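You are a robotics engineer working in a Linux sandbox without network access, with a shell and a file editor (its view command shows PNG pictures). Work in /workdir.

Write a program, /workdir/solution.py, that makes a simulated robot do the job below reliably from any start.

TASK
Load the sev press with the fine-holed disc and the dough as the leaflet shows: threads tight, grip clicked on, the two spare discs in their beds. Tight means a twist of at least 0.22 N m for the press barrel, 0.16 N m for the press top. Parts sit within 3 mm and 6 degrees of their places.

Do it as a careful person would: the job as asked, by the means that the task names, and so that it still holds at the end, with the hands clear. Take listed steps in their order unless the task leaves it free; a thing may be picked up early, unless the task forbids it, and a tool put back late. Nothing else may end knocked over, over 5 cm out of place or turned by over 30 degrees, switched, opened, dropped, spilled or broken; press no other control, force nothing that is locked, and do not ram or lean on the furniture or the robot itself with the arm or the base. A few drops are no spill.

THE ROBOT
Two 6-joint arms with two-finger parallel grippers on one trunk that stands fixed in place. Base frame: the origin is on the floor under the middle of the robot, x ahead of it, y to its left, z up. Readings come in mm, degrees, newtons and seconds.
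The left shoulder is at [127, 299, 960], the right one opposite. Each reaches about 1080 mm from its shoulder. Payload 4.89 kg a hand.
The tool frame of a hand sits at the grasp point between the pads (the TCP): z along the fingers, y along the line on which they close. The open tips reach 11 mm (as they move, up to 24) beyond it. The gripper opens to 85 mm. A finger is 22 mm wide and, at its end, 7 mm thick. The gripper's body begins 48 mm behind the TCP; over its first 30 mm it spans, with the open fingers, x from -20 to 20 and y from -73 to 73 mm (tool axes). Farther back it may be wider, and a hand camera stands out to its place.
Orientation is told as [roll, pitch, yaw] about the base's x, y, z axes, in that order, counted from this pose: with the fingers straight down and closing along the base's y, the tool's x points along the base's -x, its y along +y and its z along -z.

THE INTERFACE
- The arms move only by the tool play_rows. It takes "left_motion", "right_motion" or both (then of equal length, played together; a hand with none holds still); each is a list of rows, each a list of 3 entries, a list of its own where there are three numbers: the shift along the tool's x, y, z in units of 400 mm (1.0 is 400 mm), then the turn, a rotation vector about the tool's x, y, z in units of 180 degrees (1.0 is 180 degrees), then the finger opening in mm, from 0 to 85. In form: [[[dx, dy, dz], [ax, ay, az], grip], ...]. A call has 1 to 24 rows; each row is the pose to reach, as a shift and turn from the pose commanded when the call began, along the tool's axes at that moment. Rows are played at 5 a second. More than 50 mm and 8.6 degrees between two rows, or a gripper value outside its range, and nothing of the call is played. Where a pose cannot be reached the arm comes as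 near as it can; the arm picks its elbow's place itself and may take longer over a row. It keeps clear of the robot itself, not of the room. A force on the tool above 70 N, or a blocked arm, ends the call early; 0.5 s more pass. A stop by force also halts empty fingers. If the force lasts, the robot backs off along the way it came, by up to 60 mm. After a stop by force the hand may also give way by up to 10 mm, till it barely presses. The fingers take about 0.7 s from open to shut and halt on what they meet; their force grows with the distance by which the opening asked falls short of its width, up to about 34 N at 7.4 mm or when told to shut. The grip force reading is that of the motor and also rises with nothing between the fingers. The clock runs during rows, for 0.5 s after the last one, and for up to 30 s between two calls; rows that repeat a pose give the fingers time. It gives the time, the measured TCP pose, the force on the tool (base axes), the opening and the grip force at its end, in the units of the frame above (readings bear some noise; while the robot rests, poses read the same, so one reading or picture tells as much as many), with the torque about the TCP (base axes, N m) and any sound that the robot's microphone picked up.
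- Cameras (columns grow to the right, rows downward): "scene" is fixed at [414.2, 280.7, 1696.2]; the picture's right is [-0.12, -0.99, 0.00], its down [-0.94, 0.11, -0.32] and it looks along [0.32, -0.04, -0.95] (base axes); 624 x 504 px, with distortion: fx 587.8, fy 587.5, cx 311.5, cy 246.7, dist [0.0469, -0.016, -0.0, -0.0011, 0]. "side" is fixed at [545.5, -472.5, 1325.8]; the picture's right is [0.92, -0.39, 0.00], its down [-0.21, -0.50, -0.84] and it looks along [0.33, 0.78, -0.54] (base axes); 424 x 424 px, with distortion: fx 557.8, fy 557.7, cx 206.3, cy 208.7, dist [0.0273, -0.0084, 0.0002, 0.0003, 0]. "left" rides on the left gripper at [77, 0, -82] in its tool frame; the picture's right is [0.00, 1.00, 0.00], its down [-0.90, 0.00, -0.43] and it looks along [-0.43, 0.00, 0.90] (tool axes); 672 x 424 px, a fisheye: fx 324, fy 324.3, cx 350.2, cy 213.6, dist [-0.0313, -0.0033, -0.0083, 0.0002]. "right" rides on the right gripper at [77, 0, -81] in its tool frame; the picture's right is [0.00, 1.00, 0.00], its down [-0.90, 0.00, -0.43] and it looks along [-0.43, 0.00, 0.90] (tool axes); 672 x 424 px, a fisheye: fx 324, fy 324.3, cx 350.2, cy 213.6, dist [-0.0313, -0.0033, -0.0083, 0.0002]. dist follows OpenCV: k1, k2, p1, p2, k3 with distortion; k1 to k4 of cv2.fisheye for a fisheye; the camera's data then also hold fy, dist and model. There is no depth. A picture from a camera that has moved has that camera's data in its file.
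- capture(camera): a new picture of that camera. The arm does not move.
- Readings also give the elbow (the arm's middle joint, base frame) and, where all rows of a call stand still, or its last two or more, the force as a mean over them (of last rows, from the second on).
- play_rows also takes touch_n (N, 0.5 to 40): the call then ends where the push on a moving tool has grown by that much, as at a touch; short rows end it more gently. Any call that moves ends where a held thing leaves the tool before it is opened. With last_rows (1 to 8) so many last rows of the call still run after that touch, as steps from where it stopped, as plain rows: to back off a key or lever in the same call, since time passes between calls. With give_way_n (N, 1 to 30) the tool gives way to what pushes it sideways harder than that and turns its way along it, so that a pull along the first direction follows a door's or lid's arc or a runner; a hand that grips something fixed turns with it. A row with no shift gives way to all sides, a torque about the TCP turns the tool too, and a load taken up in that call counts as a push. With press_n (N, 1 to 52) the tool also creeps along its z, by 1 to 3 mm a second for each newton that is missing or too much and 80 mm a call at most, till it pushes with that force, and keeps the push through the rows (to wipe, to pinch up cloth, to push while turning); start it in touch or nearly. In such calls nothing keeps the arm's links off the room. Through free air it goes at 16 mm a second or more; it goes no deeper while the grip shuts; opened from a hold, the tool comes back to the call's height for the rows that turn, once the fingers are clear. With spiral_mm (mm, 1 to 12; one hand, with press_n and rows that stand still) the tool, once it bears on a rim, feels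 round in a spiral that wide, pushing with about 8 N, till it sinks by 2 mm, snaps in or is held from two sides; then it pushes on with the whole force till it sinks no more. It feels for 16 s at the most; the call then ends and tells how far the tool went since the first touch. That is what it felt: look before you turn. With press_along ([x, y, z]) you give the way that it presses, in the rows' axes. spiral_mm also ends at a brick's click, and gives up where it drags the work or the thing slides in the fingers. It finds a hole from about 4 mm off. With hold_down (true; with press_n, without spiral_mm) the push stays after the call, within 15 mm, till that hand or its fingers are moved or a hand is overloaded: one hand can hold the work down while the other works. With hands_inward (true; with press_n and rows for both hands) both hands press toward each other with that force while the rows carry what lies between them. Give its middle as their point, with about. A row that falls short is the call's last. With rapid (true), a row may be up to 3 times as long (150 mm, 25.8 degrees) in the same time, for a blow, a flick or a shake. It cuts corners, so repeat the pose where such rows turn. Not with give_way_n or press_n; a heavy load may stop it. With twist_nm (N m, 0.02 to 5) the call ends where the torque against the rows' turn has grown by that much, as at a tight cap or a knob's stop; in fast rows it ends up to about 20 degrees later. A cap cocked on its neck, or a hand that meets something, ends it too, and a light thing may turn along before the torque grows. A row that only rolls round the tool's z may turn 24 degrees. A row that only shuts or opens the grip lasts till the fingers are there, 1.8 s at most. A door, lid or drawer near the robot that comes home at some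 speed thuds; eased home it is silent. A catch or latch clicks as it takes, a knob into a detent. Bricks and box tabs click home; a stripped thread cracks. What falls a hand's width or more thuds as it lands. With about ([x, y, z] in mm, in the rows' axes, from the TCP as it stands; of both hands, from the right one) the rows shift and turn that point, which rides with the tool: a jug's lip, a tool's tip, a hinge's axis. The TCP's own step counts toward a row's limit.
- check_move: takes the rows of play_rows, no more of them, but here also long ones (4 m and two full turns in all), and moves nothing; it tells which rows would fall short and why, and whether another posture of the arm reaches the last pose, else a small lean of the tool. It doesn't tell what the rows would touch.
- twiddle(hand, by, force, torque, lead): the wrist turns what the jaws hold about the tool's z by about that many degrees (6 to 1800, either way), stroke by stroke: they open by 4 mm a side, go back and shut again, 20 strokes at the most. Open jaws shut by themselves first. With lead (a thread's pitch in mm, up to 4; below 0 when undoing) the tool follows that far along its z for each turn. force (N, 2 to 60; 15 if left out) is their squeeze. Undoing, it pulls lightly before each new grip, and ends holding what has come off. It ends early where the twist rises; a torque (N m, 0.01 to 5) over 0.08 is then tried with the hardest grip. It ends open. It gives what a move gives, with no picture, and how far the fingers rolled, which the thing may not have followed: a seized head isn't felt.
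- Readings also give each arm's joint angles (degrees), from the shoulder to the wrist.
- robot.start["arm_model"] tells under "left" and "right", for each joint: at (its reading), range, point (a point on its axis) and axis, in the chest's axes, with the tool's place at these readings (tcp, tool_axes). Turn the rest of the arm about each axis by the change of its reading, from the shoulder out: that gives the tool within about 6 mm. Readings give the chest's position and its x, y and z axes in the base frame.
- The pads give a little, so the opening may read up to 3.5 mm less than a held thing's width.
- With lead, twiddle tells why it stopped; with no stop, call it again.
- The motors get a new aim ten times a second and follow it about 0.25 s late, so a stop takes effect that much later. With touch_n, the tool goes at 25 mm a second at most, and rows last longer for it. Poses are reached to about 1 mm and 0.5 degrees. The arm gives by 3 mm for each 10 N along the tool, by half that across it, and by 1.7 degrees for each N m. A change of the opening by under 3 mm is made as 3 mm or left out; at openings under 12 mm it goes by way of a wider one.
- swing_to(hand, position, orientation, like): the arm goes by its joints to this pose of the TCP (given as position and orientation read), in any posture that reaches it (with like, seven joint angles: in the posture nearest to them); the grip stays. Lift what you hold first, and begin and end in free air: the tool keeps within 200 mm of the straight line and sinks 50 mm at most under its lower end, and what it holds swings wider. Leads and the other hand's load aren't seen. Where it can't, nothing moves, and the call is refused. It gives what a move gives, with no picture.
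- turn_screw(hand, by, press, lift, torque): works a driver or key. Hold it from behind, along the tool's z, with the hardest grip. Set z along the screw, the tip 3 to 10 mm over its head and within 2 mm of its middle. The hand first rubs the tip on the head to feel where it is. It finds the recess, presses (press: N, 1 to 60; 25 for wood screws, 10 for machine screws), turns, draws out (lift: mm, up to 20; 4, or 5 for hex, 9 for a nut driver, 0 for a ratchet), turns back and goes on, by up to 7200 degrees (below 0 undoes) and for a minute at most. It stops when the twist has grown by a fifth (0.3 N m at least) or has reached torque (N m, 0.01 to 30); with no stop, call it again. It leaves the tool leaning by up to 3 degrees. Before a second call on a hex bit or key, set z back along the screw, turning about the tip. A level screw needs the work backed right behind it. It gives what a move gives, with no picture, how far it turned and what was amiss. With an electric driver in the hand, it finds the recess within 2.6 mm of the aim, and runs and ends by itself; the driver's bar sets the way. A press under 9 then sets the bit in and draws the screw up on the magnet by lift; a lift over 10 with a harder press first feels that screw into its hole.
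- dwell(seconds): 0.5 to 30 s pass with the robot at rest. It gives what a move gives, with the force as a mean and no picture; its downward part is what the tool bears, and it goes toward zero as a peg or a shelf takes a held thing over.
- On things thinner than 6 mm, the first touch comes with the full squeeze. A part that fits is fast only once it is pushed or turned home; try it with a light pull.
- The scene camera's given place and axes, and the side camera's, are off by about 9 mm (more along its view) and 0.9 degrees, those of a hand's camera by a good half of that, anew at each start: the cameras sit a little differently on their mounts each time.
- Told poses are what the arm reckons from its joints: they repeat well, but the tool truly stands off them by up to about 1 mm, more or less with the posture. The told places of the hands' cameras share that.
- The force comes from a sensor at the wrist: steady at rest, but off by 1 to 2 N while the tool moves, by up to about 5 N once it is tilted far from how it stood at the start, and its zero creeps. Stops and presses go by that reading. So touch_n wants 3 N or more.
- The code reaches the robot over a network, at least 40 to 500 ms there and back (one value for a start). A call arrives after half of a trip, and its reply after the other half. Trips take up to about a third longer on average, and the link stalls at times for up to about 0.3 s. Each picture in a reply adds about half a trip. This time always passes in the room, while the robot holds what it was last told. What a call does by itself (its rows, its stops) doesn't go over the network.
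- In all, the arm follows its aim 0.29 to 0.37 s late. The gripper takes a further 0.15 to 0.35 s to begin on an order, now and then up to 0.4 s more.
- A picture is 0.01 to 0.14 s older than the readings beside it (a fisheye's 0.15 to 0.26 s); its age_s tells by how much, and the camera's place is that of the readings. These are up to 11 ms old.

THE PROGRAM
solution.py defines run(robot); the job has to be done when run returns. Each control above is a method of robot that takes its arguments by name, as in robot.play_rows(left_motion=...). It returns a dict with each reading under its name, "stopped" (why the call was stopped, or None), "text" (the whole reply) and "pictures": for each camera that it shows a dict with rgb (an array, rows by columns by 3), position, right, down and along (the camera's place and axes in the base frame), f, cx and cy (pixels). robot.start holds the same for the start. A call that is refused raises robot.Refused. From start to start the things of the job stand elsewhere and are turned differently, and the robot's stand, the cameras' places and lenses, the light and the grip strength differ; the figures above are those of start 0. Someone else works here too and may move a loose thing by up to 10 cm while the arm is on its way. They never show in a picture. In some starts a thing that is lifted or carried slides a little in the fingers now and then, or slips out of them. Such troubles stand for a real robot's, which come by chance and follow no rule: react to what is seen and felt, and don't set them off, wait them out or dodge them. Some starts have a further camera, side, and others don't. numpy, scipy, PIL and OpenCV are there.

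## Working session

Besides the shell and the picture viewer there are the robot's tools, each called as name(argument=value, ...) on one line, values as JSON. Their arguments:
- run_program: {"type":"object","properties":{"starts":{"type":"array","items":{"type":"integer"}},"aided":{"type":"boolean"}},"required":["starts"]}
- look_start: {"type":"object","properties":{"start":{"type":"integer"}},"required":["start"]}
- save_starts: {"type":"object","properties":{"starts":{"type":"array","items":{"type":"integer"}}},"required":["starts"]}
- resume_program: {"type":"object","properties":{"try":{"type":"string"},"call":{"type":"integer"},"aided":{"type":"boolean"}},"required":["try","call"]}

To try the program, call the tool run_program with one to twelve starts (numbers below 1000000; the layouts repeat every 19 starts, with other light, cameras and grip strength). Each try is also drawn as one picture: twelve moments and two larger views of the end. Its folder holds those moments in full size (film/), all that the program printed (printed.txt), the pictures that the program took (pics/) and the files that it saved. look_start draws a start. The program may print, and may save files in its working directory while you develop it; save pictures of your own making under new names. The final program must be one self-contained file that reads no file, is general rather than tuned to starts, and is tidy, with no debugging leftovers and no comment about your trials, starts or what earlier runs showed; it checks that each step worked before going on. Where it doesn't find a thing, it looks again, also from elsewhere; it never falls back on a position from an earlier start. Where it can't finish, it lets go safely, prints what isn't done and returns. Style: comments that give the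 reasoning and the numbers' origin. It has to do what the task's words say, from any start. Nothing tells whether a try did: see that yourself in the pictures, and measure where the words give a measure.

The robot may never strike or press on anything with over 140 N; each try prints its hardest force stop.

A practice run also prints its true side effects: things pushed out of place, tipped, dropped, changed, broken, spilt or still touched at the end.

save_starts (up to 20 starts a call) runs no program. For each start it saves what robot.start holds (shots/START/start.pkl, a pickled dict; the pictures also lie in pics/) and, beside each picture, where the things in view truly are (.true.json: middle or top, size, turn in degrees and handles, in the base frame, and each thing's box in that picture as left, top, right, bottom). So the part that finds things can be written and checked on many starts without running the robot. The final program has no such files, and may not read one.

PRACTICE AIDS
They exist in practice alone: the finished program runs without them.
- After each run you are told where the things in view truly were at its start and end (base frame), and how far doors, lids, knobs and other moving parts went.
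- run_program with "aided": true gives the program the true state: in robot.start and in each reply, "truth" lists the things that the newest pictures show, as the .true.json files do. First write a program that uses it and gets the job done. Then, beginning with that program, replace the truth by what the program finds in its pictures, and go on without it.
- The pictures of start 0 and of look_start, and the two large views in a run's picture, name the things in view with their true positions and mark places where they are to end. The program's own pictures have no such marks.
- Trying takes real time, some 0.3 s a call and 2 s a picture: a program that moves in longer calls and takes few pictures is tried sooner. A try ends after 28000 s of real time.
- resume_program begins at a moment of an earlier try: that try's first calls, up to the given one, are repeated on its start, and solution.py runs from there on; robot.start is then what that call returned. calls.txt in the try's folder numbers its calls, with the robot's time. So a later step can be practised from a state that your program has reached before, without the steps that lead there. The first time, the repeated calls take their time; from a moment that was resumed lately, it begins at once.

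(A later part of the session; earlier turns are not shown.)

```bash
cd /workdir && cat src/h_job.py
```

```text
# ---------------------------------------------------------------- the job

# Heights above the ring's underside. Each thread first bears 6 mm (three turns) short of its seat.
THREAD_TRAVEL = 6.0
BARREL_SEAT = LIP_HEIGHT + DISC_HEIGHT
BARREL_RIM = BARREL_SEAT + BARREL_HEIGHT
PLUNGER_SEAT = BARREL_SEAT + DOUGH_HEIGHT
ROD_TIP = PLUNGER_SEAT + PLUNGER_HEIGHT
TOP_SKIRT, GRIP_SOCKET = 11.0, 12.5  # how far each goes over what it is put on
# Twice what counts as tight (0.22 and 0.16 N m), since the reading includes friction elsewhere.
BARREL_TORQUE, TOP_TORQUE = 0.5, 0.38
ROD_HOLD = BARREL_RIM - TOP_SKIRT + TOP_HEIGHT + 16  # where a 22 mm finger fits between top and grip

# `felt`: only the action can tell that it worked, by a torque or a click; the check then adds to that.
Step = namedtuple("Step", "name action check felt", defaults=(False,))


class Job(Worker):
    """The leaflet's steps. Each has an action, and a check that looks or feels whether it worked."""

    def in_stand(self, x, depth):
        return self.scene.poses["stand"] @ upright((x, 0, STAND_HEIGHT - depth))

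    def in_press(self, height):
        return self.scene.poses["ring"].raised(height)

    # ---- checks

    def measure(self, part, seat, buried=0.0):
        """Close views of a seat, and the part's pose and match in them."""
        self.scene.points["seat"] = seat.of(surface(part))
        views = self.inspect(seat.p + body(part)[:, 2].max() * UP)
        del self.scene.points["seat"]
        return views, *fit(views, above(part, buried), seat, SHIFT, (8, 5, 3, 2, 2))

    def accept(self, part, pose):
        if part in self.loose:
            self.loose.remove(part)
            self.fitted.append(part)
        self.scene.note(part, pose)
        return True

    def sits(self, part, seat, buried=0.0):
        """Whether the part is seen at its seat. The next part is aimed at this one's axis."""
        _, pose, match = self.measure(part, seat, buried)
        if match < 0.5 or abs(pose.p[2] - seat.p[2]) > 2.2 or norm(pose.p - seat.p) > 4:
            return False
        self.accept(part, pose.at_height(seat.p[2]))
        self.scene.note(RING, pose.at_height(self.scene.poses["ring"].p[2]))
        return True

    def disc_seat(self, kind):
        """The disc's pose in its seat, and the height of the rim round it."""
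        if kind in BED_X:
            return self.in_stand(BED_X[kind], BED_DEPTH), self.in_stand(0, 0).p[2]
        return self.in_press(LIP_HEIGHT), self.in_press(RING_HEIGHT).p[2]

    def disc_sits(self, kind):
        """Whether the disc lies flat in its seat. One that rides on the rim, and so is 2 mm higher at its
        middle, is nudged in."""
        disc, (seat, rim) = DISCS[kind], self.disc_seat(kind)
        for _ in range(3):
            views, pose, match = self.measure(disc, seat)
            read, _, likeness = max((read_disc(view, pose) for view in views), key=lambda guess: guess[2])
            if match < 0.5 or read is not disc or likeness < 0.35 or brassiness(views, pose) < 0.48:
                return False
            if pose.p[2] - seat.p[2] < 1.3:
                return self.accept(disc, seat)
            self.centre_disc(seat.at_height(rim).p, pose.p - seat.p)
        return False

    def dough_sits(self):
        """Whether the barrel's mouth is free and the dough's upper end shows down the bore."""
        if not self.sits(BARREL, self.in_press(BARREL_SEAT), RING_HEIGHT - BARREL_SEAT):
            return False
        yaw = self.hand.pose.yaw
        view = self.look_at(self.in_press(BARREL_RIM).p - 60 * tool_axes(yaw)[:, 0], yaw)
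        end = Part("dough's end", [circle(19.5, DOUGH_HEIGHT - 1)])
        pose, match = fit([view], end, self.in_press(BARREL_SEAT), SLIDE, (4, 3, 2))
        return "dough" not in self.scene.poses and self.dropped and self.accept(DOUGH, self.in_press(BARREL_SEAT))

    # ---- actions

    def lay_disc(self, kind):
        """The jaws don't fit in a seat with the disc, so they stop over the rim and let it down from
        there. They open no wider than the seat, and so guide it."""
        hand, (seat, rim) = self.hand, self.disc_seat(kind)
        target = self.fetch(DISCS[kind], seat.at_height(rim + 2), 30)
        tool = self.carry(target, 25).at_height(rim + tip_reach(hand.width))
        hand.move(tool.raised(5), step=5)
        hand.settle(tool.raised(1), self.in_hand.p, within=0.45)
        self.release(hand.width + 3.2)
        hand.lift(10)

    def centre_disc(self, point, offset):
        """Shuts the jaws to the seat's width, just over its rim, along the way that the disc is off."""
        hand, yaw = self.hand, wrap(np.degrees(np.arctan2(-offset[0], offset[1])), 180)
        tool = Pose(point + (tip_reach(50) + 0.7) * UP, tool_axes(yaw))
        hand.opening = 70
        self.travel(tool.raised(20))
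        hand.move(tool, step=3, touch_n=3)
        hand.open_to(50)
        hand.open_to(56)

    def seat_ring(self):
        target = self.fetch(RING, self.in_stand(POCKET_X, POCKET_DEPTH), 35)
        self.insert(self.carry(target, 30), POCKET_DEPTH)
        self.release(self.hand.width + 10)

    def set_barrel(self):
        target = self.fetch(BARREL, self.in_press(BARREL_SEAT + THREAD_TRAVEL), 35)
        self.insert(self.carry(target, 30), RING_HEIGHT - BARREL_SEAT - THREAD_TRAVEL)
        self.release(jaw_gap(HOLDS["barrel"]))

    def load_dough(self):
        # The rim would wedge the tips shut on the dough, so they stop 4 mm above it.
        self.dropped = False
        depth = HOLDS["dough"].height - HOLDS["dough"].past - 7
        target = self.fetch(DOUGH, self.in_press(BARREL_RIM - depth), depth + 20)
        self.insert(self.carry(target, depth + 20), depth)
        self.release(50)
        self.dropped = True

    def load_plunger(self):
        hand = self.hand
        target = self.fetch(PLUNGER, self.in_press(BARREL_RIM - 2), 22)
        tool = self.carry(target, 22)
        self.insert(tool, 2.4)
        # Below the bore's chamfer it is a push fit. The arm gives under that push, so it takes a few tries.
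        goal = tool.p[2] + 2 - (BARREL_RIM - PLUNGER_SEAT)
        for _ in range(5):
            hand.lower_to(goal - 1.5, force=25, step=3)
            if hand.pose.p[2] < goal:
                break
        hand.lift(np.clip(hand.force[2] / 2, 0, 8))
        self.release(40)

    def set_top(self):
        bearing = BARREL_RIM - TOP_SKIRT + THREAD_TRAVEL
        to_tip = ROD_TIP - bearing
        target = self.fetch(TOP, self.in_press(bearing), to_tip + 16)
        tool = self.carry(target, to_tip + 16)
        self.insert(tool.raised(to_tip - TOP_SKIRT - 10), 10)
        self.hand.lower_to(tool.p[2] + 9, step=4)
        self.insert(tool, TOP_SKIRT - THREAD_TRAVEL)
        self.release(jaw_gap(HOLDS["top"]))

    def set_grip(self):
        target = self.fetch(GRIP, self.in_press(ROD_TIP - GRIP_SOCKET), GRIP_SOCKET + 16)
        self.insert(self.carry(target, GRIP_SOCKET + 16), GRIP_SOCKET)
        self.release(jaw_gap(HOLDS["grip"]))

    def click_grip(self):
        """The click takes more force than the plunger's fit and the dough bear, so the right hand holds
        the rod against it. If the rod is beyond that arm's reach, the stand is slid nearer for the while."""
        home, shift = self.scene.poses["stand"], self.shift_into_reach()
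        if norm(shift):
            self.push_stand(shift)
            if not self.sits(GRIP, self.in_press(ROD_TIP - GRIP_SOCKET)):
                raise Trouble("the grip is not on the rod")
        self.press_grip_home()
        if norm(shift):
            self.push_stand(-shift)

    def shift_into_reach(self):
        """The shortest free slide of the stand that brings the rod within the right arm's reach."""
        stand, rod = self.scene.poses["stand"], self.in_press(ROD_HOLD).p
        if right_hand_on(rod):
            return np.zeros(3)
        others = self.scene.obstacles(self.fitted)
        others = others[~over_stand(stand, others, 5)]
        for distance, way in itertools.product(range(12, 120, 4), [*stand.R.T[:2], *-stand.R.T[:2]]):
            # The push may fall 8 mm short, as the arm gives and the stand turns.
            if right_hand_on(rod + (distance - 8) * way) and not over_stand(stand, others - distance * way).any():
                return distance * way
        raise Trouble("the right hand cannot reach the rod")

    def press_grip_home(self):
        left, right = self.hand, self.right
        tool = right_hand_on(self.in_press(ROD_HOLD).p)
        if not tool:
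            raise Trouble("the right hand cannot reach the rod")
        before, rest = tool.shifted(-70 * tool.R[:, 2]), right.aim
        self.feel_top(self.in_press(ROD_TIP - GRIP_SOCKET + GRIP_HEIGHT).p)
        lowest, left.sounds = left.pose.p[2] - 7, []  # the plunger springs back by 5 mm, no more
        right.opening = 40
        try:
            if right.move(before, step=30, sweep=6) or right.move(tool, step=4, touch_n=8):
                raise Trouble("the right hand met something")
            right.open_to(0)
            if abs(right.width - HOLDS["plunger"].width) > 3:
                raise Trouble("the right hand missed the rod")
            # An arm gives half as much across its tool as along it, so these steps keep the rod still.
            while not left.sounds and left.pose.p[2] > lowest and left.force[2] < 50:
                reply = left.robot.play_rows(left_motion=left.rows([left.aim.raised(-1.5)] * 3),
                                             right_motion=right.rows([right.aim.raised(0.55)] * 3))
                left.read(reply)
                right.read(reply)
        finally:
            right.open_to(40)
            left.lift(left.force[2] / 1.5 + 25)
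            right.move(before, step=8)
            right.move(rest, step=30, sweep=6)
        if not left.sounds:
            raise Trouble("the grip does not click")

    # ---- the order

    def steps(self):
        def disc(kind):
            return lambda: self.lay_disc(kind), lambda: self.disc_sits(kind)

        def at(part, height, buried=0.0):
            return lambda: self.sits(part, self.in_press(height), buried)

        top_seat, grip_seat = BARREL_RIM - TOP_SKIRT, ROD_TIP - GRIP_SOCKET
        return [
            Step("finding the stand", self.calibrate, lambda: True, True),
            Step("star disc into its bed", *disc("star")),
            Step("slotted disc into its bed", *disc("slotted")),
            Step("ring into the stand", self.seat_ring,
                 lambda: self.sits(RING, self.in_stand(POCKET_X, POCKET_DEPTH), POCKET_DEPTH)),
            Step("fine-holed disc into the ring", *disc("fine-holed")),
            Step("barrel into the ring", self.set_barrel, at(BARREL, BARREL_SEAT + THREAD_TRAVEL, 7)),
            Step("barrel screwed tight", lambda: self.screw_on(BARREL, BARREL_TORQUE), at(BARREL, BARREL_SEAT, 13), True),
            Step("dough into the barrel", self.load_dough, self.dough_sits),
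            Step("plunger onto the dough", self.load_plunger, at(PLUNGER, PLUNGER_SEAT, 6)),
            Step("top over the rod", self.set_top, at(TOP, top_seat + THREAD_TRAVEL)),
            Step("top screwed tight", lambda: self.screw_on(TOP, TOP_TORQUE), at(TOP, top_seat), True),
            Step("grip onto the rod", self.set_grip, at(GRIP, grip_seat)),
            Step("grip clicked on", self.click_grip, at(GRIP, grip_seat - 1), True)]

    def attempt(self, step):
        """Up to four tries. The check follows trouble too: a part may have slipped into its very seat."""
        for _ in range(4):
            try:
                step.action()
            except (Trouble, self.hand.robot.Refused) as trouble:
                print(f"{step.name}: {trouble}")
                self.let_go()
                if step.felt:
                    continue
            if step.check():
                return True
            print(f"{step.name}: not in place yet")
        return False


def run(robot):
    job = Job(robot)
    job.right.move(Pose(vec(480, -330, 1080), tool_axes(0)), step=40)  # beside its shoulder, out of the way
    steps = job.steps()
    while steps and job.attempt(steps[0]):
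        steps.pop(0)
    with contextlib.suppress(Trouble):
        job.travel(Pose(vec(600, 400, job.scene.table + 300), tool_axes(0)))
    print("Not done: " + "; ".join(step.name for step in steps) if steps else "The sev press is loaded.")
```

```bash
cd /workdir && cat src/c_view.py src/d_find.py
```

```text
# ---------------------------------------------------------------- pictures and shape fitting

def sample(image, pixels, how=cv2.INTER_LINEAR):
    pixels = pixels.astype(np.float32)
    return cv2.remap(image, pixels[..., 0], pixels[..., 1], how)


class View:
    """One picture with its camera. `mount` corrects the told pose: a shift and a turn in the camera's
    axes, then a shift in the base's. A camera's pictures share it, so a calibration reaches them all."""

    def __init__(self, picture, mount):
        axes = np.array([picture["right"], picture["down"], picture["along"]], float).T
        self.told = Pose(vec(*picture["position"]), Rotation.from_matrix(axes).as_matrix())
        self.mount = mount
        self.focal = vec(picture["f"], picture.get("fy", picture["f"]))
        self.centre = vec(picture["cx"], picture["cy"])
        self.dist = np.array(picture.get("dist", np.zeros(5)), float)
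        self.fisheye = picture.get("model") == "fisheye"
        self.rgb = cv2.GaussianBlur(np.asarray(picture["rgb"], np.float32), (0, 0), 0.7)
        self.usable = np.zeros(self.rgb.shape[:2], np.float32)
        self.usable[4:-4, 4:-4] = 1
        if self.fisheye:  # the lens's image circle ends about 60 degrees off its axis
            rows, columns = np.indices(self.usable.shape)
            self.usable[np.hypot(columns - self.centre[0], rows - self.centre[1]) > self.focal[0]] = 0
        # Every part is redder than it is blue, measured against the white table: the picture's bright pixels.
        colours = self.rgb[self.usable > 0]
        ranked = colours[np.argsort(colours.sum(1))]
        red, _, blue = np.moveaxis(self.rgb / np.median(ranked[len(ranked) * 6 // 10:], 0), -1, 0)
        self.warmth = (red - blue) / (red + 0.1)

    @property
    def camera(self):
        return self.told.shifted(self.mount[6:]) @ Pose(self.mount[:3], turn(self.mount[3:6]))

    def project(self, points):
        x, y, z = np.moveaxis(self.camera.into(points), -1, 0)
        k = self.dist
        if self.fisheye:
            r = np.hypot(x, y) + 1e-9
            t = np.minimum(np.arctan2(r, z), 1.4)
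            scale = t * np.polyval([k[3], k[2], k[1], k[0], 1], t * t) / r
            u, v = x * scale, y * scale
        else:
            x, y = np.clip(x / z, -1.2, 1.2), np.clip(y / z, -1.2, 1.2)
            r2 = x * x + y * y
            scale = np.polyval([k[4], k[1], k[0], 1], r2)
            u = x * scale + 2 * k[2] * x * y + k[3] * (r2 + 2 * x * x)
            v = y * scale + k[2] * (r2 + 2 * y * y) + 2 * k[3] * x * y
        return np.stack([u, v], -1) * self.focal + self.centre

    def hide(self, solid, margin=5):
        """Ignore the pixels that a convex solid covers."""
        hull = cv2.convexHull(np.round(self.project(solid)).astype(np.int32))
        cv2.fillConvexPoly(self.usable, hull, 0)
        cv2.polylines(self.usable, [hull], True, 0, 2 * margin)

    def outline(self, part, pose, spacing=2.5):
        """Points of the part's visible edges, `spacing` pixels apart, and their outward normals
        in the picture."""
        eye = self.camera.p
        ahead = unit(pose.p - eye)
        across = unit(np.cross(self.camera.R[:, 1], ahead))
        pinhole = Pose(eye, np.c_[across, np.cross(ahead, across), ahead])

        def flat(points):  # a pinhole view, in which straight edges stay straight
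            q = pinhole.into(points)
            return q[:, :2] / q[:, 2:] * self.focal[0]

        def trace(loop):
            loop = np.vstack([loop, loop[:1]])
            length = np.r_[0, np.cumsum(norm(np.diff(flat(loop), axis=0)))]
            marks = np.arange(spacing / 2, length[-1] - 0.1, spacing)
            return [np.stack([np.interp(marks + d, length, c) for c in loop.T], 1) for d in (0, 0.1)]

        solids = [pose.of(solid) for solid in part.solids]
        loops = [s[cv2.convexHull(flat(s).astype(np.float32), returnPoints=False)[:, 0]] for s in solids]
        pairs = []
        for loop in loops:
            points, onward = trace(loop)
            for other in (flat(o).astype(np.float32) for o in loops if o is not loop):
                shows = np.array([cv2.pointPolygonTest(other, tuple(q), True) < -0.5 for q in flat(points)], bool)
                points, onward = points[shows], onward[shows]
            pairs.append((points, onward))
        for rim, depth in part.recesses:
            if pose.into(eye)[2] < rim[0, 2]:
                continue
            # Where the recess's wall faces the camera, the clear edge is the one at the wall's foot.
            points, onward = trace(pose.of(rim))
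            faces = np.sum(np.cross(pose.R[:, 2], onward - points) * (eye - points), 1) > 0
            sink = np.outer(faces, depth * pose.R[:, 2])
            pairs.append((points - sink, onward - sink))
        points, onward = (np.vstack(column) for column in zip(*pairs))
        along = unit(self.project(onward) - self.project(points))
        return points, np.c_[along[:, 1], -along[:, 0]]

    def nearest_edges(self, pixels, normals, reach):
        """Along each normal, the offset of the strongest colour step within reach, and its height."""
        offsets = np.arange(-reach - 0.75, reach + 0.76, 0.25)
        profile = sample(self.rgb, pixels[:, None] + offsets[:, None] * normals[:, None], cv2.INTER_CUBIC)
        step = norm(profile[:, 4:] - profile[:, :-4])
        before, here, after = step[:, :-2], step[:, 1:-1], step[:, 2:]
        peaks = here * ((here >= before) & (here > after))
        best = np.argmax(peaks * np.exp(-0.5 * (offsets[3:-3] / reach) ** 2), 1)
        a, b, c, height = (x[np.arange(len(best)), best] for x in (before, here, after, peaks))
        return offsets[3:-3][best] + 0.125 * np.clip((c - a) / (2 * b - a - c + 1e-6), -1, 1), height


# Which of a pose's six freedoms (shift x, y, z, turn x, y, z) a fit may use.
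SLIDE, SLIDE_SPIN, SHIFT, SHIFT_SPIN, SHIFT_TILT = (
    np.eye(6)[list(axes)] for axes in ((0, 1), (0, 1, 5), (0, 1, 2), (0, 1, 2, 5), (0, 1, 2, 3, 4)))


def fit(views, part, pose, freedoms, reaches=(5, 3, 2, 2), calibrate=False):
    """Moves the pose, and with `calibrate` the camera's mount, till the part's edges lie on the
    pictures' edges. Gives the pose and the share of visible edge points that match within a pixel."""
    count, match = len(freedoms), 0.0
    for reach in reaches:
        slopes, misses, visible = [], [], 0
        for view in views:
            points, normals = view.outline(part, pose)
            pixels = view.project(points)
            miss, height = view.nearest_edges(pixels, normals, reach)
            shows = sample(view.usable, pixels[None])[0] > 0.99
            visible += shows.sum()
            keep = shows & (height > 5)  # grey levels per pixel: above the cameras' grain
            slope = np.stack([np.sum((view.project(points + 0.1 * e) - pixels) * normals, 1) * 10
                              for e in np.eye(3)], 1)
            columns = np.c_[slope, np.radians(np.cross(points - pose.p, slope))] @ freedoms.T
            if calibrate:
                eye, axes = view.camera
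                columns = np.c_[columns, -slope @ axes, -np.radians(np.cross(points - eye, slope)) @ axes]
            slopes.append(columns[keep])
            misses.append(miss[keep])
        slopes, misses = np.vstack(slopes), np.concatenate(misses)
        if len(misses) < 10:
            return pose, 0.0
        step = np.zeros(slopes.shape[1])
        for scale in np.geomspace(reach, max(0.5, reach / 5), 6):  # ever harder on stray edges
            weighted = slopes.T / (1 + ((misses - slopes @ step) / scale) ** 2)
            step = np.linalg.solve(weighted @ slopes + 0.05 * np.eye(len(step)), weighted @ misses)
        change = step[:count] @ freedoms
        pose = Pose(pose.p + change[:3], turn(change[3:]) @ pose.R)
        if calibrate:
            views[0].mount[:6] += step[count:]
        match = np.sum(np.abs(misses - slopes @ step) < 1) / visible
    return pose, match


def search(views, part, poses, radius, pitch=1.5):
    """Of the poses, each shifted sideways by up to `radius`, the one whose edges match best."""
    steps = np.arange(-(radius // pitch), radius // pitch + 1) * pitch
    shifts = np.array([(x, y, 0) for x in steps for y in steps if np.hypot(x, y) <= radius])
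    scores = np.zeros((len(poses), len(shifts)))
    for view, (index, pose) in itertools.product(views, enumerate(poses)):
        points, normals = view.outline(part, pose, 5)
        pixels = view.project(points + shifts[:, None])
        half = max(1.2, 0.7 * pitch * view.focal[0] / norm(pose.p - view.camera.p))
        step = norm(sample(view.rgb, pixels + half * normals) - sample(view.rgb, pixels - half * normals))
        # Steps count up to 40 grey levels, so that a whole outline beats a piece of a stark one.
        scores[index] += np.where(sample(view.usable, pixels) > 0.99, np.minimum(step, 40), 15).mean(1)
    index, shift = np.unravel_index(scores.argmax(), scores.shape)
    return poses[index].shifted(shifts[shift])


def disc_pattern(kind):
    """The edges of a disc's openings, drawn at 4 pixels a mm round the picture's middle."""
    if kind == "star":
        shapes = [circle(1, 0, corners=12)[:, :2] * np.tile([5.0, 11.5], 6)[:, None]]
    elif kind == "slotted":
        shapes = [vec((-x, y - 1.2), (x, y - 1.2), (x, y + 1.2), (-x, y + 1.2))
                  for x, y in ((12, -10), (16, 0), (12, 10))]
    else:
        shapes = [circle(0.9, 0, x, y, 8)[:, :2]
                  for n in range(5) for x, y, _ in circle(4.5 * n, 0, corners=max(1, 6 * n))]
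    drawing = np.zeros((169, 169), np.uint8)
    cv2.fillPoly(drawing, [np.round((s * 4 + 84) * 16).astype(np.int32) for s in shapes], 255, cv2.LINE_AA, 4)
    return edge_strength(cv2.GaussianBlur(drawing.astype(np.float32), (0, 0), 1.5))


def edge_strength(image):
    squares = sum(cv2.Sobel(image, cv2.CV_32F, *order) ** 2 for order in ((1, 0), (0, 1)))
    return np.sqrt(np.atleast_3d(squares).sum(2)) / 8


def read_disc(view, pose):
    """Which disc lies at the pose: the part, its pose turned like its pattern, and the likeness."""
    x, y = np.meshgrid(*[np.arange(-84, 85) / 4] * 2)
    pixels = view.project(pose.of(np.stack([x, y, np.full_like(x, DISC_HEIGHT - 0.5)], -1)))
    inside = (np.hypot(x, y) < 20.5) & (sample(view.usable, pixels) > 0.99)
    if inside.sum() < 5000:  # a quarter of the face
        return None, pose, 0.0
    seen = np.sqrt(edge_strength(sample(view.rgb, pixels))[inside])
    guesses = []
    for kind, disc in DISCS.items():
        pattern, period = np.sqrt(disc_pattern(kind)), disc.period or 60
        for angle in range(-period // 2, period // 2):
            turned = cv2.warpAffine(pattern, cv2.getRotationMatrix2D((84, 84), -angle, 1), (169, 169))
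            guesses.append((np.corrcoef(seen, turned[inside])[0, 1], kind, angle))
    likeness, kind, angle = max(guesses)
    return DISCS[kind], pose @ upright((0, 0, 0), angle), likeness


def brassiness(views, pose):
    """The warmth of a disc's face, outside its pattern."""
    return np.median([sample(view.warmth, view.project(pose.of(circle(21.5, DISC_HEIGHT)))[None]) for view in views])


# ---------------------------------------------------------------- finding things on the table

CELL = 2.0
GRID = np.stack(np.meshgrid(np.arange(520, 1200, CELL), np.arange(-220, 700, CELL), 0.0, indexing="ij"), -1)[:, :, 0]
# A part on its side has its axis this far from upright; plunger and grip rest on ends of unlike size.
LYING_TILT = {"barrel": 90.0, "dough": 90.0, "plunger": 98.6, "grip": 71.0}
LEAST_MATCH = 0.62  # a part matches about 0.9 of its edges, another thing's outline about half


def is_disc(part):
    return part.name.endswith("disc")


def is_lying(pose):
    return 45 < pose.tilt < 135


def middle(part, pose):
    points = body(part)
    return pose.of((points.min(0) + points.max(0)) / 2)


def spun_in_place(part, pose, angle):
    return pose.spun(angle).shifted(middle(part, pose) - middle(part, pose.spun(angle)))


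def resting(part, z, tilt=0.0):
    """The part at rest on a top at height z, in all its turns, 10 degrees apart."""
    axes = turn(vec(0, tilt, 0))
    lowest = (body(part) @ axes[2]).min() if tilt else 0.0
    period = {0: part.period, 90: 180}.get(tilt, 360)
    return [Pose((z - lowest) * UP, axes).spun(yaw) for yaw in range(0, period or 1, 10)]


def table_map(views, z, warmths, values):
    """For each cell of the grid at height z, the mean over the views of a value given to its warmth."""
    seen, total = 0.1, 0.0
    for view in views:
        pixels = view.project(GRID + z * UP)
        usable = sample(view.usable, pixels)
        total = total + usable * np.interp(sample(view.warmth, pixels), warmths, values)
        seen = seen + usable
    return total / seen


def likely_places(views, part, poses, count):
    """Places where the part's footprint, in one of the poses, is coloured and a band round it isn't."""
    widest = max(part.solids, key=lambda solid: np.ptp(solid[:, 0]))
    # The table's warmth stays under 0.06. Wood has 0.15 (in a glare) to 0.4, brass up to 0.7; that
    # step sets the discs off from their board. Squaring quells what only some views put in a cell.
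    wood = 0.75 if is_disc(part) else 1.0
    coloured = table_map(views, poses[0].of(widest)[:, 2].mean(), (0.06, 0.16, 0.4, 0.6), (0, wood, wood, 1)) ** 2
    scores = []
    for pose in poses:
        cells = (pose.of(body(part)) - middle(part, pose))[:, 1::-1] / CELL
        half = int(np.abs(cells).max()) + 8
        inside = np.zeros((2 * half + 1,) * 2, np.float32)
        cv2.fillConvexPoly(inside, cv2.convexHull(np.round(cells + half).astype(np.int32)), 1)
        band = cv2.dilate(inside, cv2.getStructuringElement(cv2.MORPH_ELLIPSE, (11, 11))) - inside
        if part is RING:  # the table shows through it
            cv2.circle(inside, (half, half), int(20 / CELL), 0, -1)
        scores.append(cv2.filter2D(coloured, -1, inside / inside.sum() - band / band.sum()))
    best, which = np.max(scores, 0), np.argmax(scores, 0)
    for _ in range(count):
        cell = np.unravel_index(best.argmax(), best.shape)
        if best[cell] < 0.05:
            return
        best[norm(GRID - GRID[cell]) < 25] = 0
        pose = poses[which[cell]]
        pose = pose.shifted((GRID[cell] - middle(part, pose)) * (1, 1, 0))
        yield pose
        if len(poses) == 36:  # a footprint hardly tells one end from the other
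            yield spun_in_place(part, pose, 180)


def locate(views, part, pose, radius=9.0):
    """The part's pose near a guess, at the same height, and how well its edges match there."""
    turns = is_lying(pose) or part.period and not is_disc(part)
    guesses = [spun_in_place(part, pose, angle) for angle in ((-6, -3, 0, 3, 6) if turns else (0,))]
    return fit(views, part, search(views, part, guesses, radius), SLIDE_SPIN if turns else SLIDE, (3, 2, 2))


def find_stand(views):
    """The stand's rough pose. The camera need not be calibrated, so each view judges it alone."""
    guesses = []
    for guess in likely_places(views, STAND, resting(STAND, TABLE_HEIGHT), 4):
        pose, _ = locate(views, STAND, guess)
        guesses.append((sorted(fit([view], STAND, pose, SHIFT_SPIN)[1] for view in views)[-2], pose))
    match, pose = max(guesses, key=lambda guess: guess[0], default=(0, None))
    if match < 0.8:  # turned end for end, it still matches 0.7
        raise Trouble("the stand is not to be seen")
    return pose


def calibrate_roughly(views, stand):
    """Finds the stand in each view alone, and then the one pose and camera mount that explain them all."""
    marks, seen = STAND.solids[0][::16], []
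    for view in views:
        alone, match = fit([view], STAND, locate([view], STAND, stand, 30)[0], np.eye(6))
        if match > 0.7:
            seen.append((view, view.project(alone.of(marks))))
    if len(seen) < 4:
        raise Trouble("too few views show the stand")

    def misses(guess):
        views[0].mount[:6] = guess[4:]
        pose = stand.shifted(guess[:3]).spun(guess[3])
        return np.r_[np.ravel([view.project(pose.of(marks)) - pixels for view, pixels in seen]), guess[4:] / 10]

    best = least_squares(misses, np.zeros(10), loss="soft_l1").x
    views[0].mount[:6] = best[4:]
    return fit(views, STAND, stand.shifted(best[:3]).spun(best[3]), SHIFT_SPIN, calibrate=True)


def sightings(views, part, z, tilt=0.0):
    """(match, part, pose) for each place where the part seems to rest on a top at height z."""
    for guess in likely_places(views, part, resting(part, z, tilt), 14):
        pose, match = locate(views, part, guess)
        if match > LEAST_MATCH:
            yield match, part, pose


def disc_sightings(views, z):
    """From afar the fine holes hardly show, so a disc without a clear star or slots is the fine one."""
    for match, disc, pose in sightings(views, DISCS["fine-holed"], z):
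        read, turned, likeness = max((read_disc(view, pose) for view in views), key=lambda guess: guess[2])
        yield (match, read, turned) if likeness > 0.42 else (match, disc, pose)
```

```bash
cd /workdir && cat dev/lg.py dev/trace.py dev/lib.py && ls runs | tail -30 && ls runs/027_start31
```

```text
import sys,re,glob
# usage: lg.py run [first step regex] [last step regex]
L=open(glob.glob(f'/workdir/runs/{sys.argv[1]}/log.txt')[0]).read().split('\n')
a=sys.argv[2] if len(sys.argv)>2 else ''; b=sys.argv[3] if len(sys.argv)>3 else a
on=not a; seen=False; out=[]
for l in L:
    if l.startswith('====='):
        if a and seen and not re.search(b,l): break
        if a and re.search(a,l): on=True
        if on and a and re.search(b,l): seen=True
    if not on or re.match(r'\[\d+\] look<',l): continue
    l=re.sub(r' +',' ',l).replace('[ ','[').replace(' ]',']').replace('<fetch','').replace(' 0.0s','')
    l=re.sub(r'capture (#\d+).*',r'\1',l)
    m=re.match(r'\[\d+\] (settle|tighten|travel<look_at|travel<overview)',l)
    if m and m.group(1).startswith('travel') and 'STOP' not in l and 'HEARD' not in l: continue
    if m and out and re.match(r'\[\d+\] '+m.group(1),out[-1]) and 'HEARD' not in out[-1]: l+=' +'+'+'*out[-1].count('+'); out.pop()
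    out.append(l[:200])
print('\n'.join(out))


# ======== development tracer (not part of the final program)
import pickle,traceback,sys,time
np.set_printoptions(precision=1,suppress=True,linewidth=250)
LOG=open('log.txt','w'); _print=print
def log(*a): _print(*a,file=LOG,flush=True)
def print(*a): log('PRINT',*a); _print(*[str(x)[:110] for x in a])
TN={'ring':'six-sided ring','barrel':'press barrel','dough':'potato dough roll','top':'press top','grip':'wooden palm grip','stand':'sev press stand'}
def fmt(x):
    if isinstance(x,Pose): return '<%s y%.1f t%.1f>'%(x.p,x.yaw,x.tilt)
    if isinstance(x,Part): return x.name
    if isinstance(x,Grasp): return 'G(%d,%d,%d)'%(x.yaw,x.lean,x.flipped)
    if isinstance(x,(float,np.floating)): return '%.2f'%x
    if isinstance(x,tuple): return '('+' '.join(map(fmt,x))+')'
    if isinstance(x,list): return '[%d]'%len(x)
    if isinstance(x,(View,Worker,Scene,Hand)) or callable(x): return ''
    return str(x)
class Spy:
    def __init__(s,robot):
        s._r=robot; s.start=robot.start; s.Refused=robot.Refused; s.D=[]; s.last=robot.start; s.n=0; s.T={}
    def __getattr__(s,k):
        def f(**kw):
            r=getattr(s._r,k)(**kw); s.n+=1
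            fr=sys._getframe(1); names=[]
            while fr and len(names)<7: names.append(fr.f_code.co_name); fr=fr.f_back
            who='<'.join([n for n in names if n not in('play','move','w','<lambda>','attempt')][:2])
            if k=='capture':
                T={t['name']:t for t in r.get('truth') or []}
                pic=dict(r['pictures'][kw['camera']]); pic['png']=cv2.imencode('.png',np.asarray(pic.pop('rgb'),np.uint8))[1]
                J=JOB[0]
                s.D.append(dict(n=s.n,who=who,cam=kw['camera'],pic=pic,read={a:b for a,b in s.last.items() if a.startswith('left')},truth=T,mount=J.hand.mount.copy(),held=J.held and J.held.name,in_hand=J.in_hand and tuple(J.in_hand),poses={a:tuple(b) for a,b in J.scene.poses.items()},step=STEP[0]))
                log('[%d] capture #%d'%(s.n,len(s.D)-1),who)
                for n,t in T.items():
                    o=s.T.get(n)
                    if 'shirt' not in n and o and (norm(vec(*o['centre'])-t['centre'])>1.8 or abs(o['tilt']-t['tilt'])>1): log('      TRUE',n,t['centre'],t['yaw'],t['tilt'],t['foot_top_z']); s.T[n]=t
                    s.T.setdefault(n,t)
            elif 'left_position' in r:
                s.last=r
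                if 'right_motion' in kw: log('   R',vec(*r['right_position']),'F',vec(*r['right_ft_force']),'w',r['right_grip_width'],r['right_grip_force'],'elbow',r['right_joint angles'][3])
                log('[%d]'%s.n,who,vec(*r['left_position']),vec(*r['left_orientation']),'F',vec(*r['left_ft_force']),'T',r['left_wrist_torque'][2],'w',r['left_grip_width'],r['left_grip_force'],('HEARD '+str(r['heard'])) if r.get('heard') else '',('touch' if 'changed by as much' in r['stopped'] else 'STOP '+r['stopped']) if r.get('stopped') else '')
            return r
        return f
JOB=[None]; STEP=['']; QUIET=[0]
def traced(f,name,quiet=False):
    def w(*a,**k):
        if a and isinstance(a[0],Worker): JOB[0]=a[0]
        if name=='attempt': STEP[0]=a[1].name; log('=====',a[1].name,'t=%.0f'%a[0].hand.robot.last['time'])
        t=time.process_time(); QUIET[0]+=quiet
        try: r=f(*a,**k)
        finally: QUIET[0]-=quiet
        if not QUIET[0] and name!='attempt': log('   >',name,' '.join(fmt(x) for x in a if not(isinstance(x,np.ndarray) and x.ndim>1)),'->',fmt(r),'%.1fs'%(time.process_time()-t))
        if name=='update':
            for n,p in a[0].poses.items(): log('        ',n,fmt(p))
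        if name=='calibrate': log('   mount',a[0].hand.mount.round(2).tolist())
        return r
    return w
for _c,_ns in ((Job,'attempt calibrate plan check_hold insert screw_on feel_top shift_into_reach push_stand'),):
    for _n in _ns.split():
        if hasattr(_c,_n): setattr(_c,_n,traced(getattr(_c,_n),_n,_n=='check_hold'))
Scene.update=traced(Scene.update,'update',True)
for _n,_q in (('fit',0),('locate',1),('find_stand',1),('read_disc',0),('brassiness',0),('calibrate_roughly',1)): globals()[_n]=traced(globals()[_n],_n,_q)
_run=run
def run(robot):
    robot=Spy(robot)
    try: _run(robot)
    except Exception: log(traceback.format_exc()); _print(traceback.format_exc()[-700:])
    pickle.dump(robot.D,open('D.pkl','wb'))
import glob,pickle,sys,json
for f in sorted(glob.glob('/workdir/src/[a-y]_*.py')): exec(compile(open(f).read(),f,'exec'))
np.set_printoptions(precision=2,suppress=True,linewidth=170)
def overlay(view,items,centre=None,half=80,size=400):
    c=view.project(items[0][1].of(np.vstack(items[0][0].solids or [r[0] for r in items[0][0].recesses]).mean(0)) if centre is None else centre); s=size/(2*half)
    M=np.array([[s,0,size/2-s*c[0]],[0,s,size/2-s*c[1]]])
    im=cv2.warpAffine((view.rgb*(.6+.4*view.usable[...,None]))[...,::-1].astype(np.uint8),M,(size,size),flags=cv2.INTER_CUBIC)
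    for (part,pose),col in zip(items,itertools.cycle([(255,0,0),(0,0,255),(0,160,0)])):
        for u in view.project(view.outline(part,pose,4)[0]): cv2.circle(im,tuple(np.round((M@[*u,1])*16).astype(int)),16,col,-1,cv2.LINE_AA,4)
    return im[::-1,::-1].copy()
def sheet(name,ims,c=4):
    ims=list(ims)
    while len(ims)%c: ims.append(np.zeros_like(ims[0]))
    cv2.imwrite(name,np.vstack([np.hstack(ims[i:i+c]) for i in range(0,len(ims),c)]))
def toolof(d):
    r=d['read']; return Pose(vec(*r['left_position']),Rotation.from_euler('xyz',r['left_orientation'],degrees=True).as_matrix()@FINGERS_DOWN)
def mount0(D): return np.r_[np.zeros(6),np.mean([toolof(d).of(CAMERA_PLACE)-d['pic']['position'] for d in D if d['cam']=='left'],0)]
def mkview(d,mount=None):
    if 'png' in d['pic']: d['pic']['rgb']=cv2.imdecode(d['pic'].pop('png'),1)
    if mount is None: mount=d['mount'].copy()
    if d['cam']!='left': return View(d['pic'],np.zeros(9))
    tool=toolof(d); v=View(d['pic'],mount)
    for b in hand_boxes(d['read']['left_grip_width']): v.hide(tool.of(list(itertools.product(*b.T))))
    return v
def tpose(t):
    if t['tilt']>45:
        R=turn(t['yaw']*UP)@turn(vec(0,90,0)); return Pose(vec(*t['centre'])-52.5*R[:,2],R)
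    return upright([*t['centre'][:2],t['foot_top_z'][0]],t['yaw'])
def load(run): return pickle.load(open(glob.glob(f'/workdir/runs/{run}*/D.pkl')[0],'rb'))
def shapefit(sets,make,x,fr=SLIDE_SPIN):
    def cost(x):
        part=make(*x); r=[]
        for vs,g in sets:
            p,m=fit(vs,part,g,fr,(2,2))
            for v in vs:
                X,n=v.outline(part,p); u=v.project(X); mi,h=v.nearest_edges(u,n,2.5); k=(sample(v.usable,u[None])[0]>.99); r+=list(np.where(h>5,mi,2)[k])
        return np.mean(np.log1p((np.array(r)/.5)**2))
    x=np.array(x,float); best=cost(x); b0=best
    for st in (.8,.4,.2,.1):
        for _ in range(3):
            for i in range(len(x)):
                for s in (st,-st):
                    y=x.copy(); y[i]+=s; c=cost(y)
                    if c<best: best,x=c,y; break
    print(x,round(b0,3),round(best,3)); return x
def loadk(k): return pickle.load(open(glob.glob(f'/workdir/runs/01[78]_start{k}/D.pkl')[0],'rb'))
def alltruth(D):
    T={}
    for d in D: T.update(d['truth'])
    return T

PARTS={p.name:p for p in [STAND,*DISCS.values(),RING,BARREL,DOUGH,PLUNGER,TOP,GRIP]}
TN={'ring':'six-sided ring','barrel':'press barrel','dough':'potato dough roll','top':'press top','grip':'wooden palm grip','stand':'sev press stand'}
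024_start24
025_start24
026_start24
027_start19
027_start22
027_start27
027_start30
027_start31
027_start37
028_start27
029_start27
030_start27
031_start27
032_start27
033_start27
034_start37
035_start27
036_start37
037_start37
038_start37
039_start37
040_start37
041_start37
042_start37
043_start37
044_start27
045_start27
046_start27
047_start27
048_start27
D.pkl
calls.txt
film
film.png
log.txt
pics
printed.txt
solution.py
```

```bash
cd /workdir && cat runs/027_start31/printed.txt | cut -c1-200 | head -40; echo; cat runs/027_start19/printed.txt | cut -c1-200 | head -50
```

```text
barrel into the ring: the barrel does not go in
barrel into the ring: not in place yet
top over the rod: not in place yet
top over the rod: the top is not to be seen
top over the rod: not in place yet
top over the rod: the top is not to be seen
top over the rod: not in place yet
top over the rod: the top is not to be seen
top over the rod: not in place yet
Not done: top over the rod; top screwed tight; grip onto the rod; grip clicked on

slotted disc into its bed: not in place yet
slotted disc into its bed: the slotted disc is not to be seen
fine-holed disc into the ring: not in place yet
fine-holed disc into the ring: there is no room to take the fine-holed disc
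fine-holed disc into the ring: not in place yet
fine-holed disc into the ring: there is no room to take the fine-holed disc
dough into the barrel: the dough is not where it was
dough into the barrel: not in place yet
The sev press is loaded.
```

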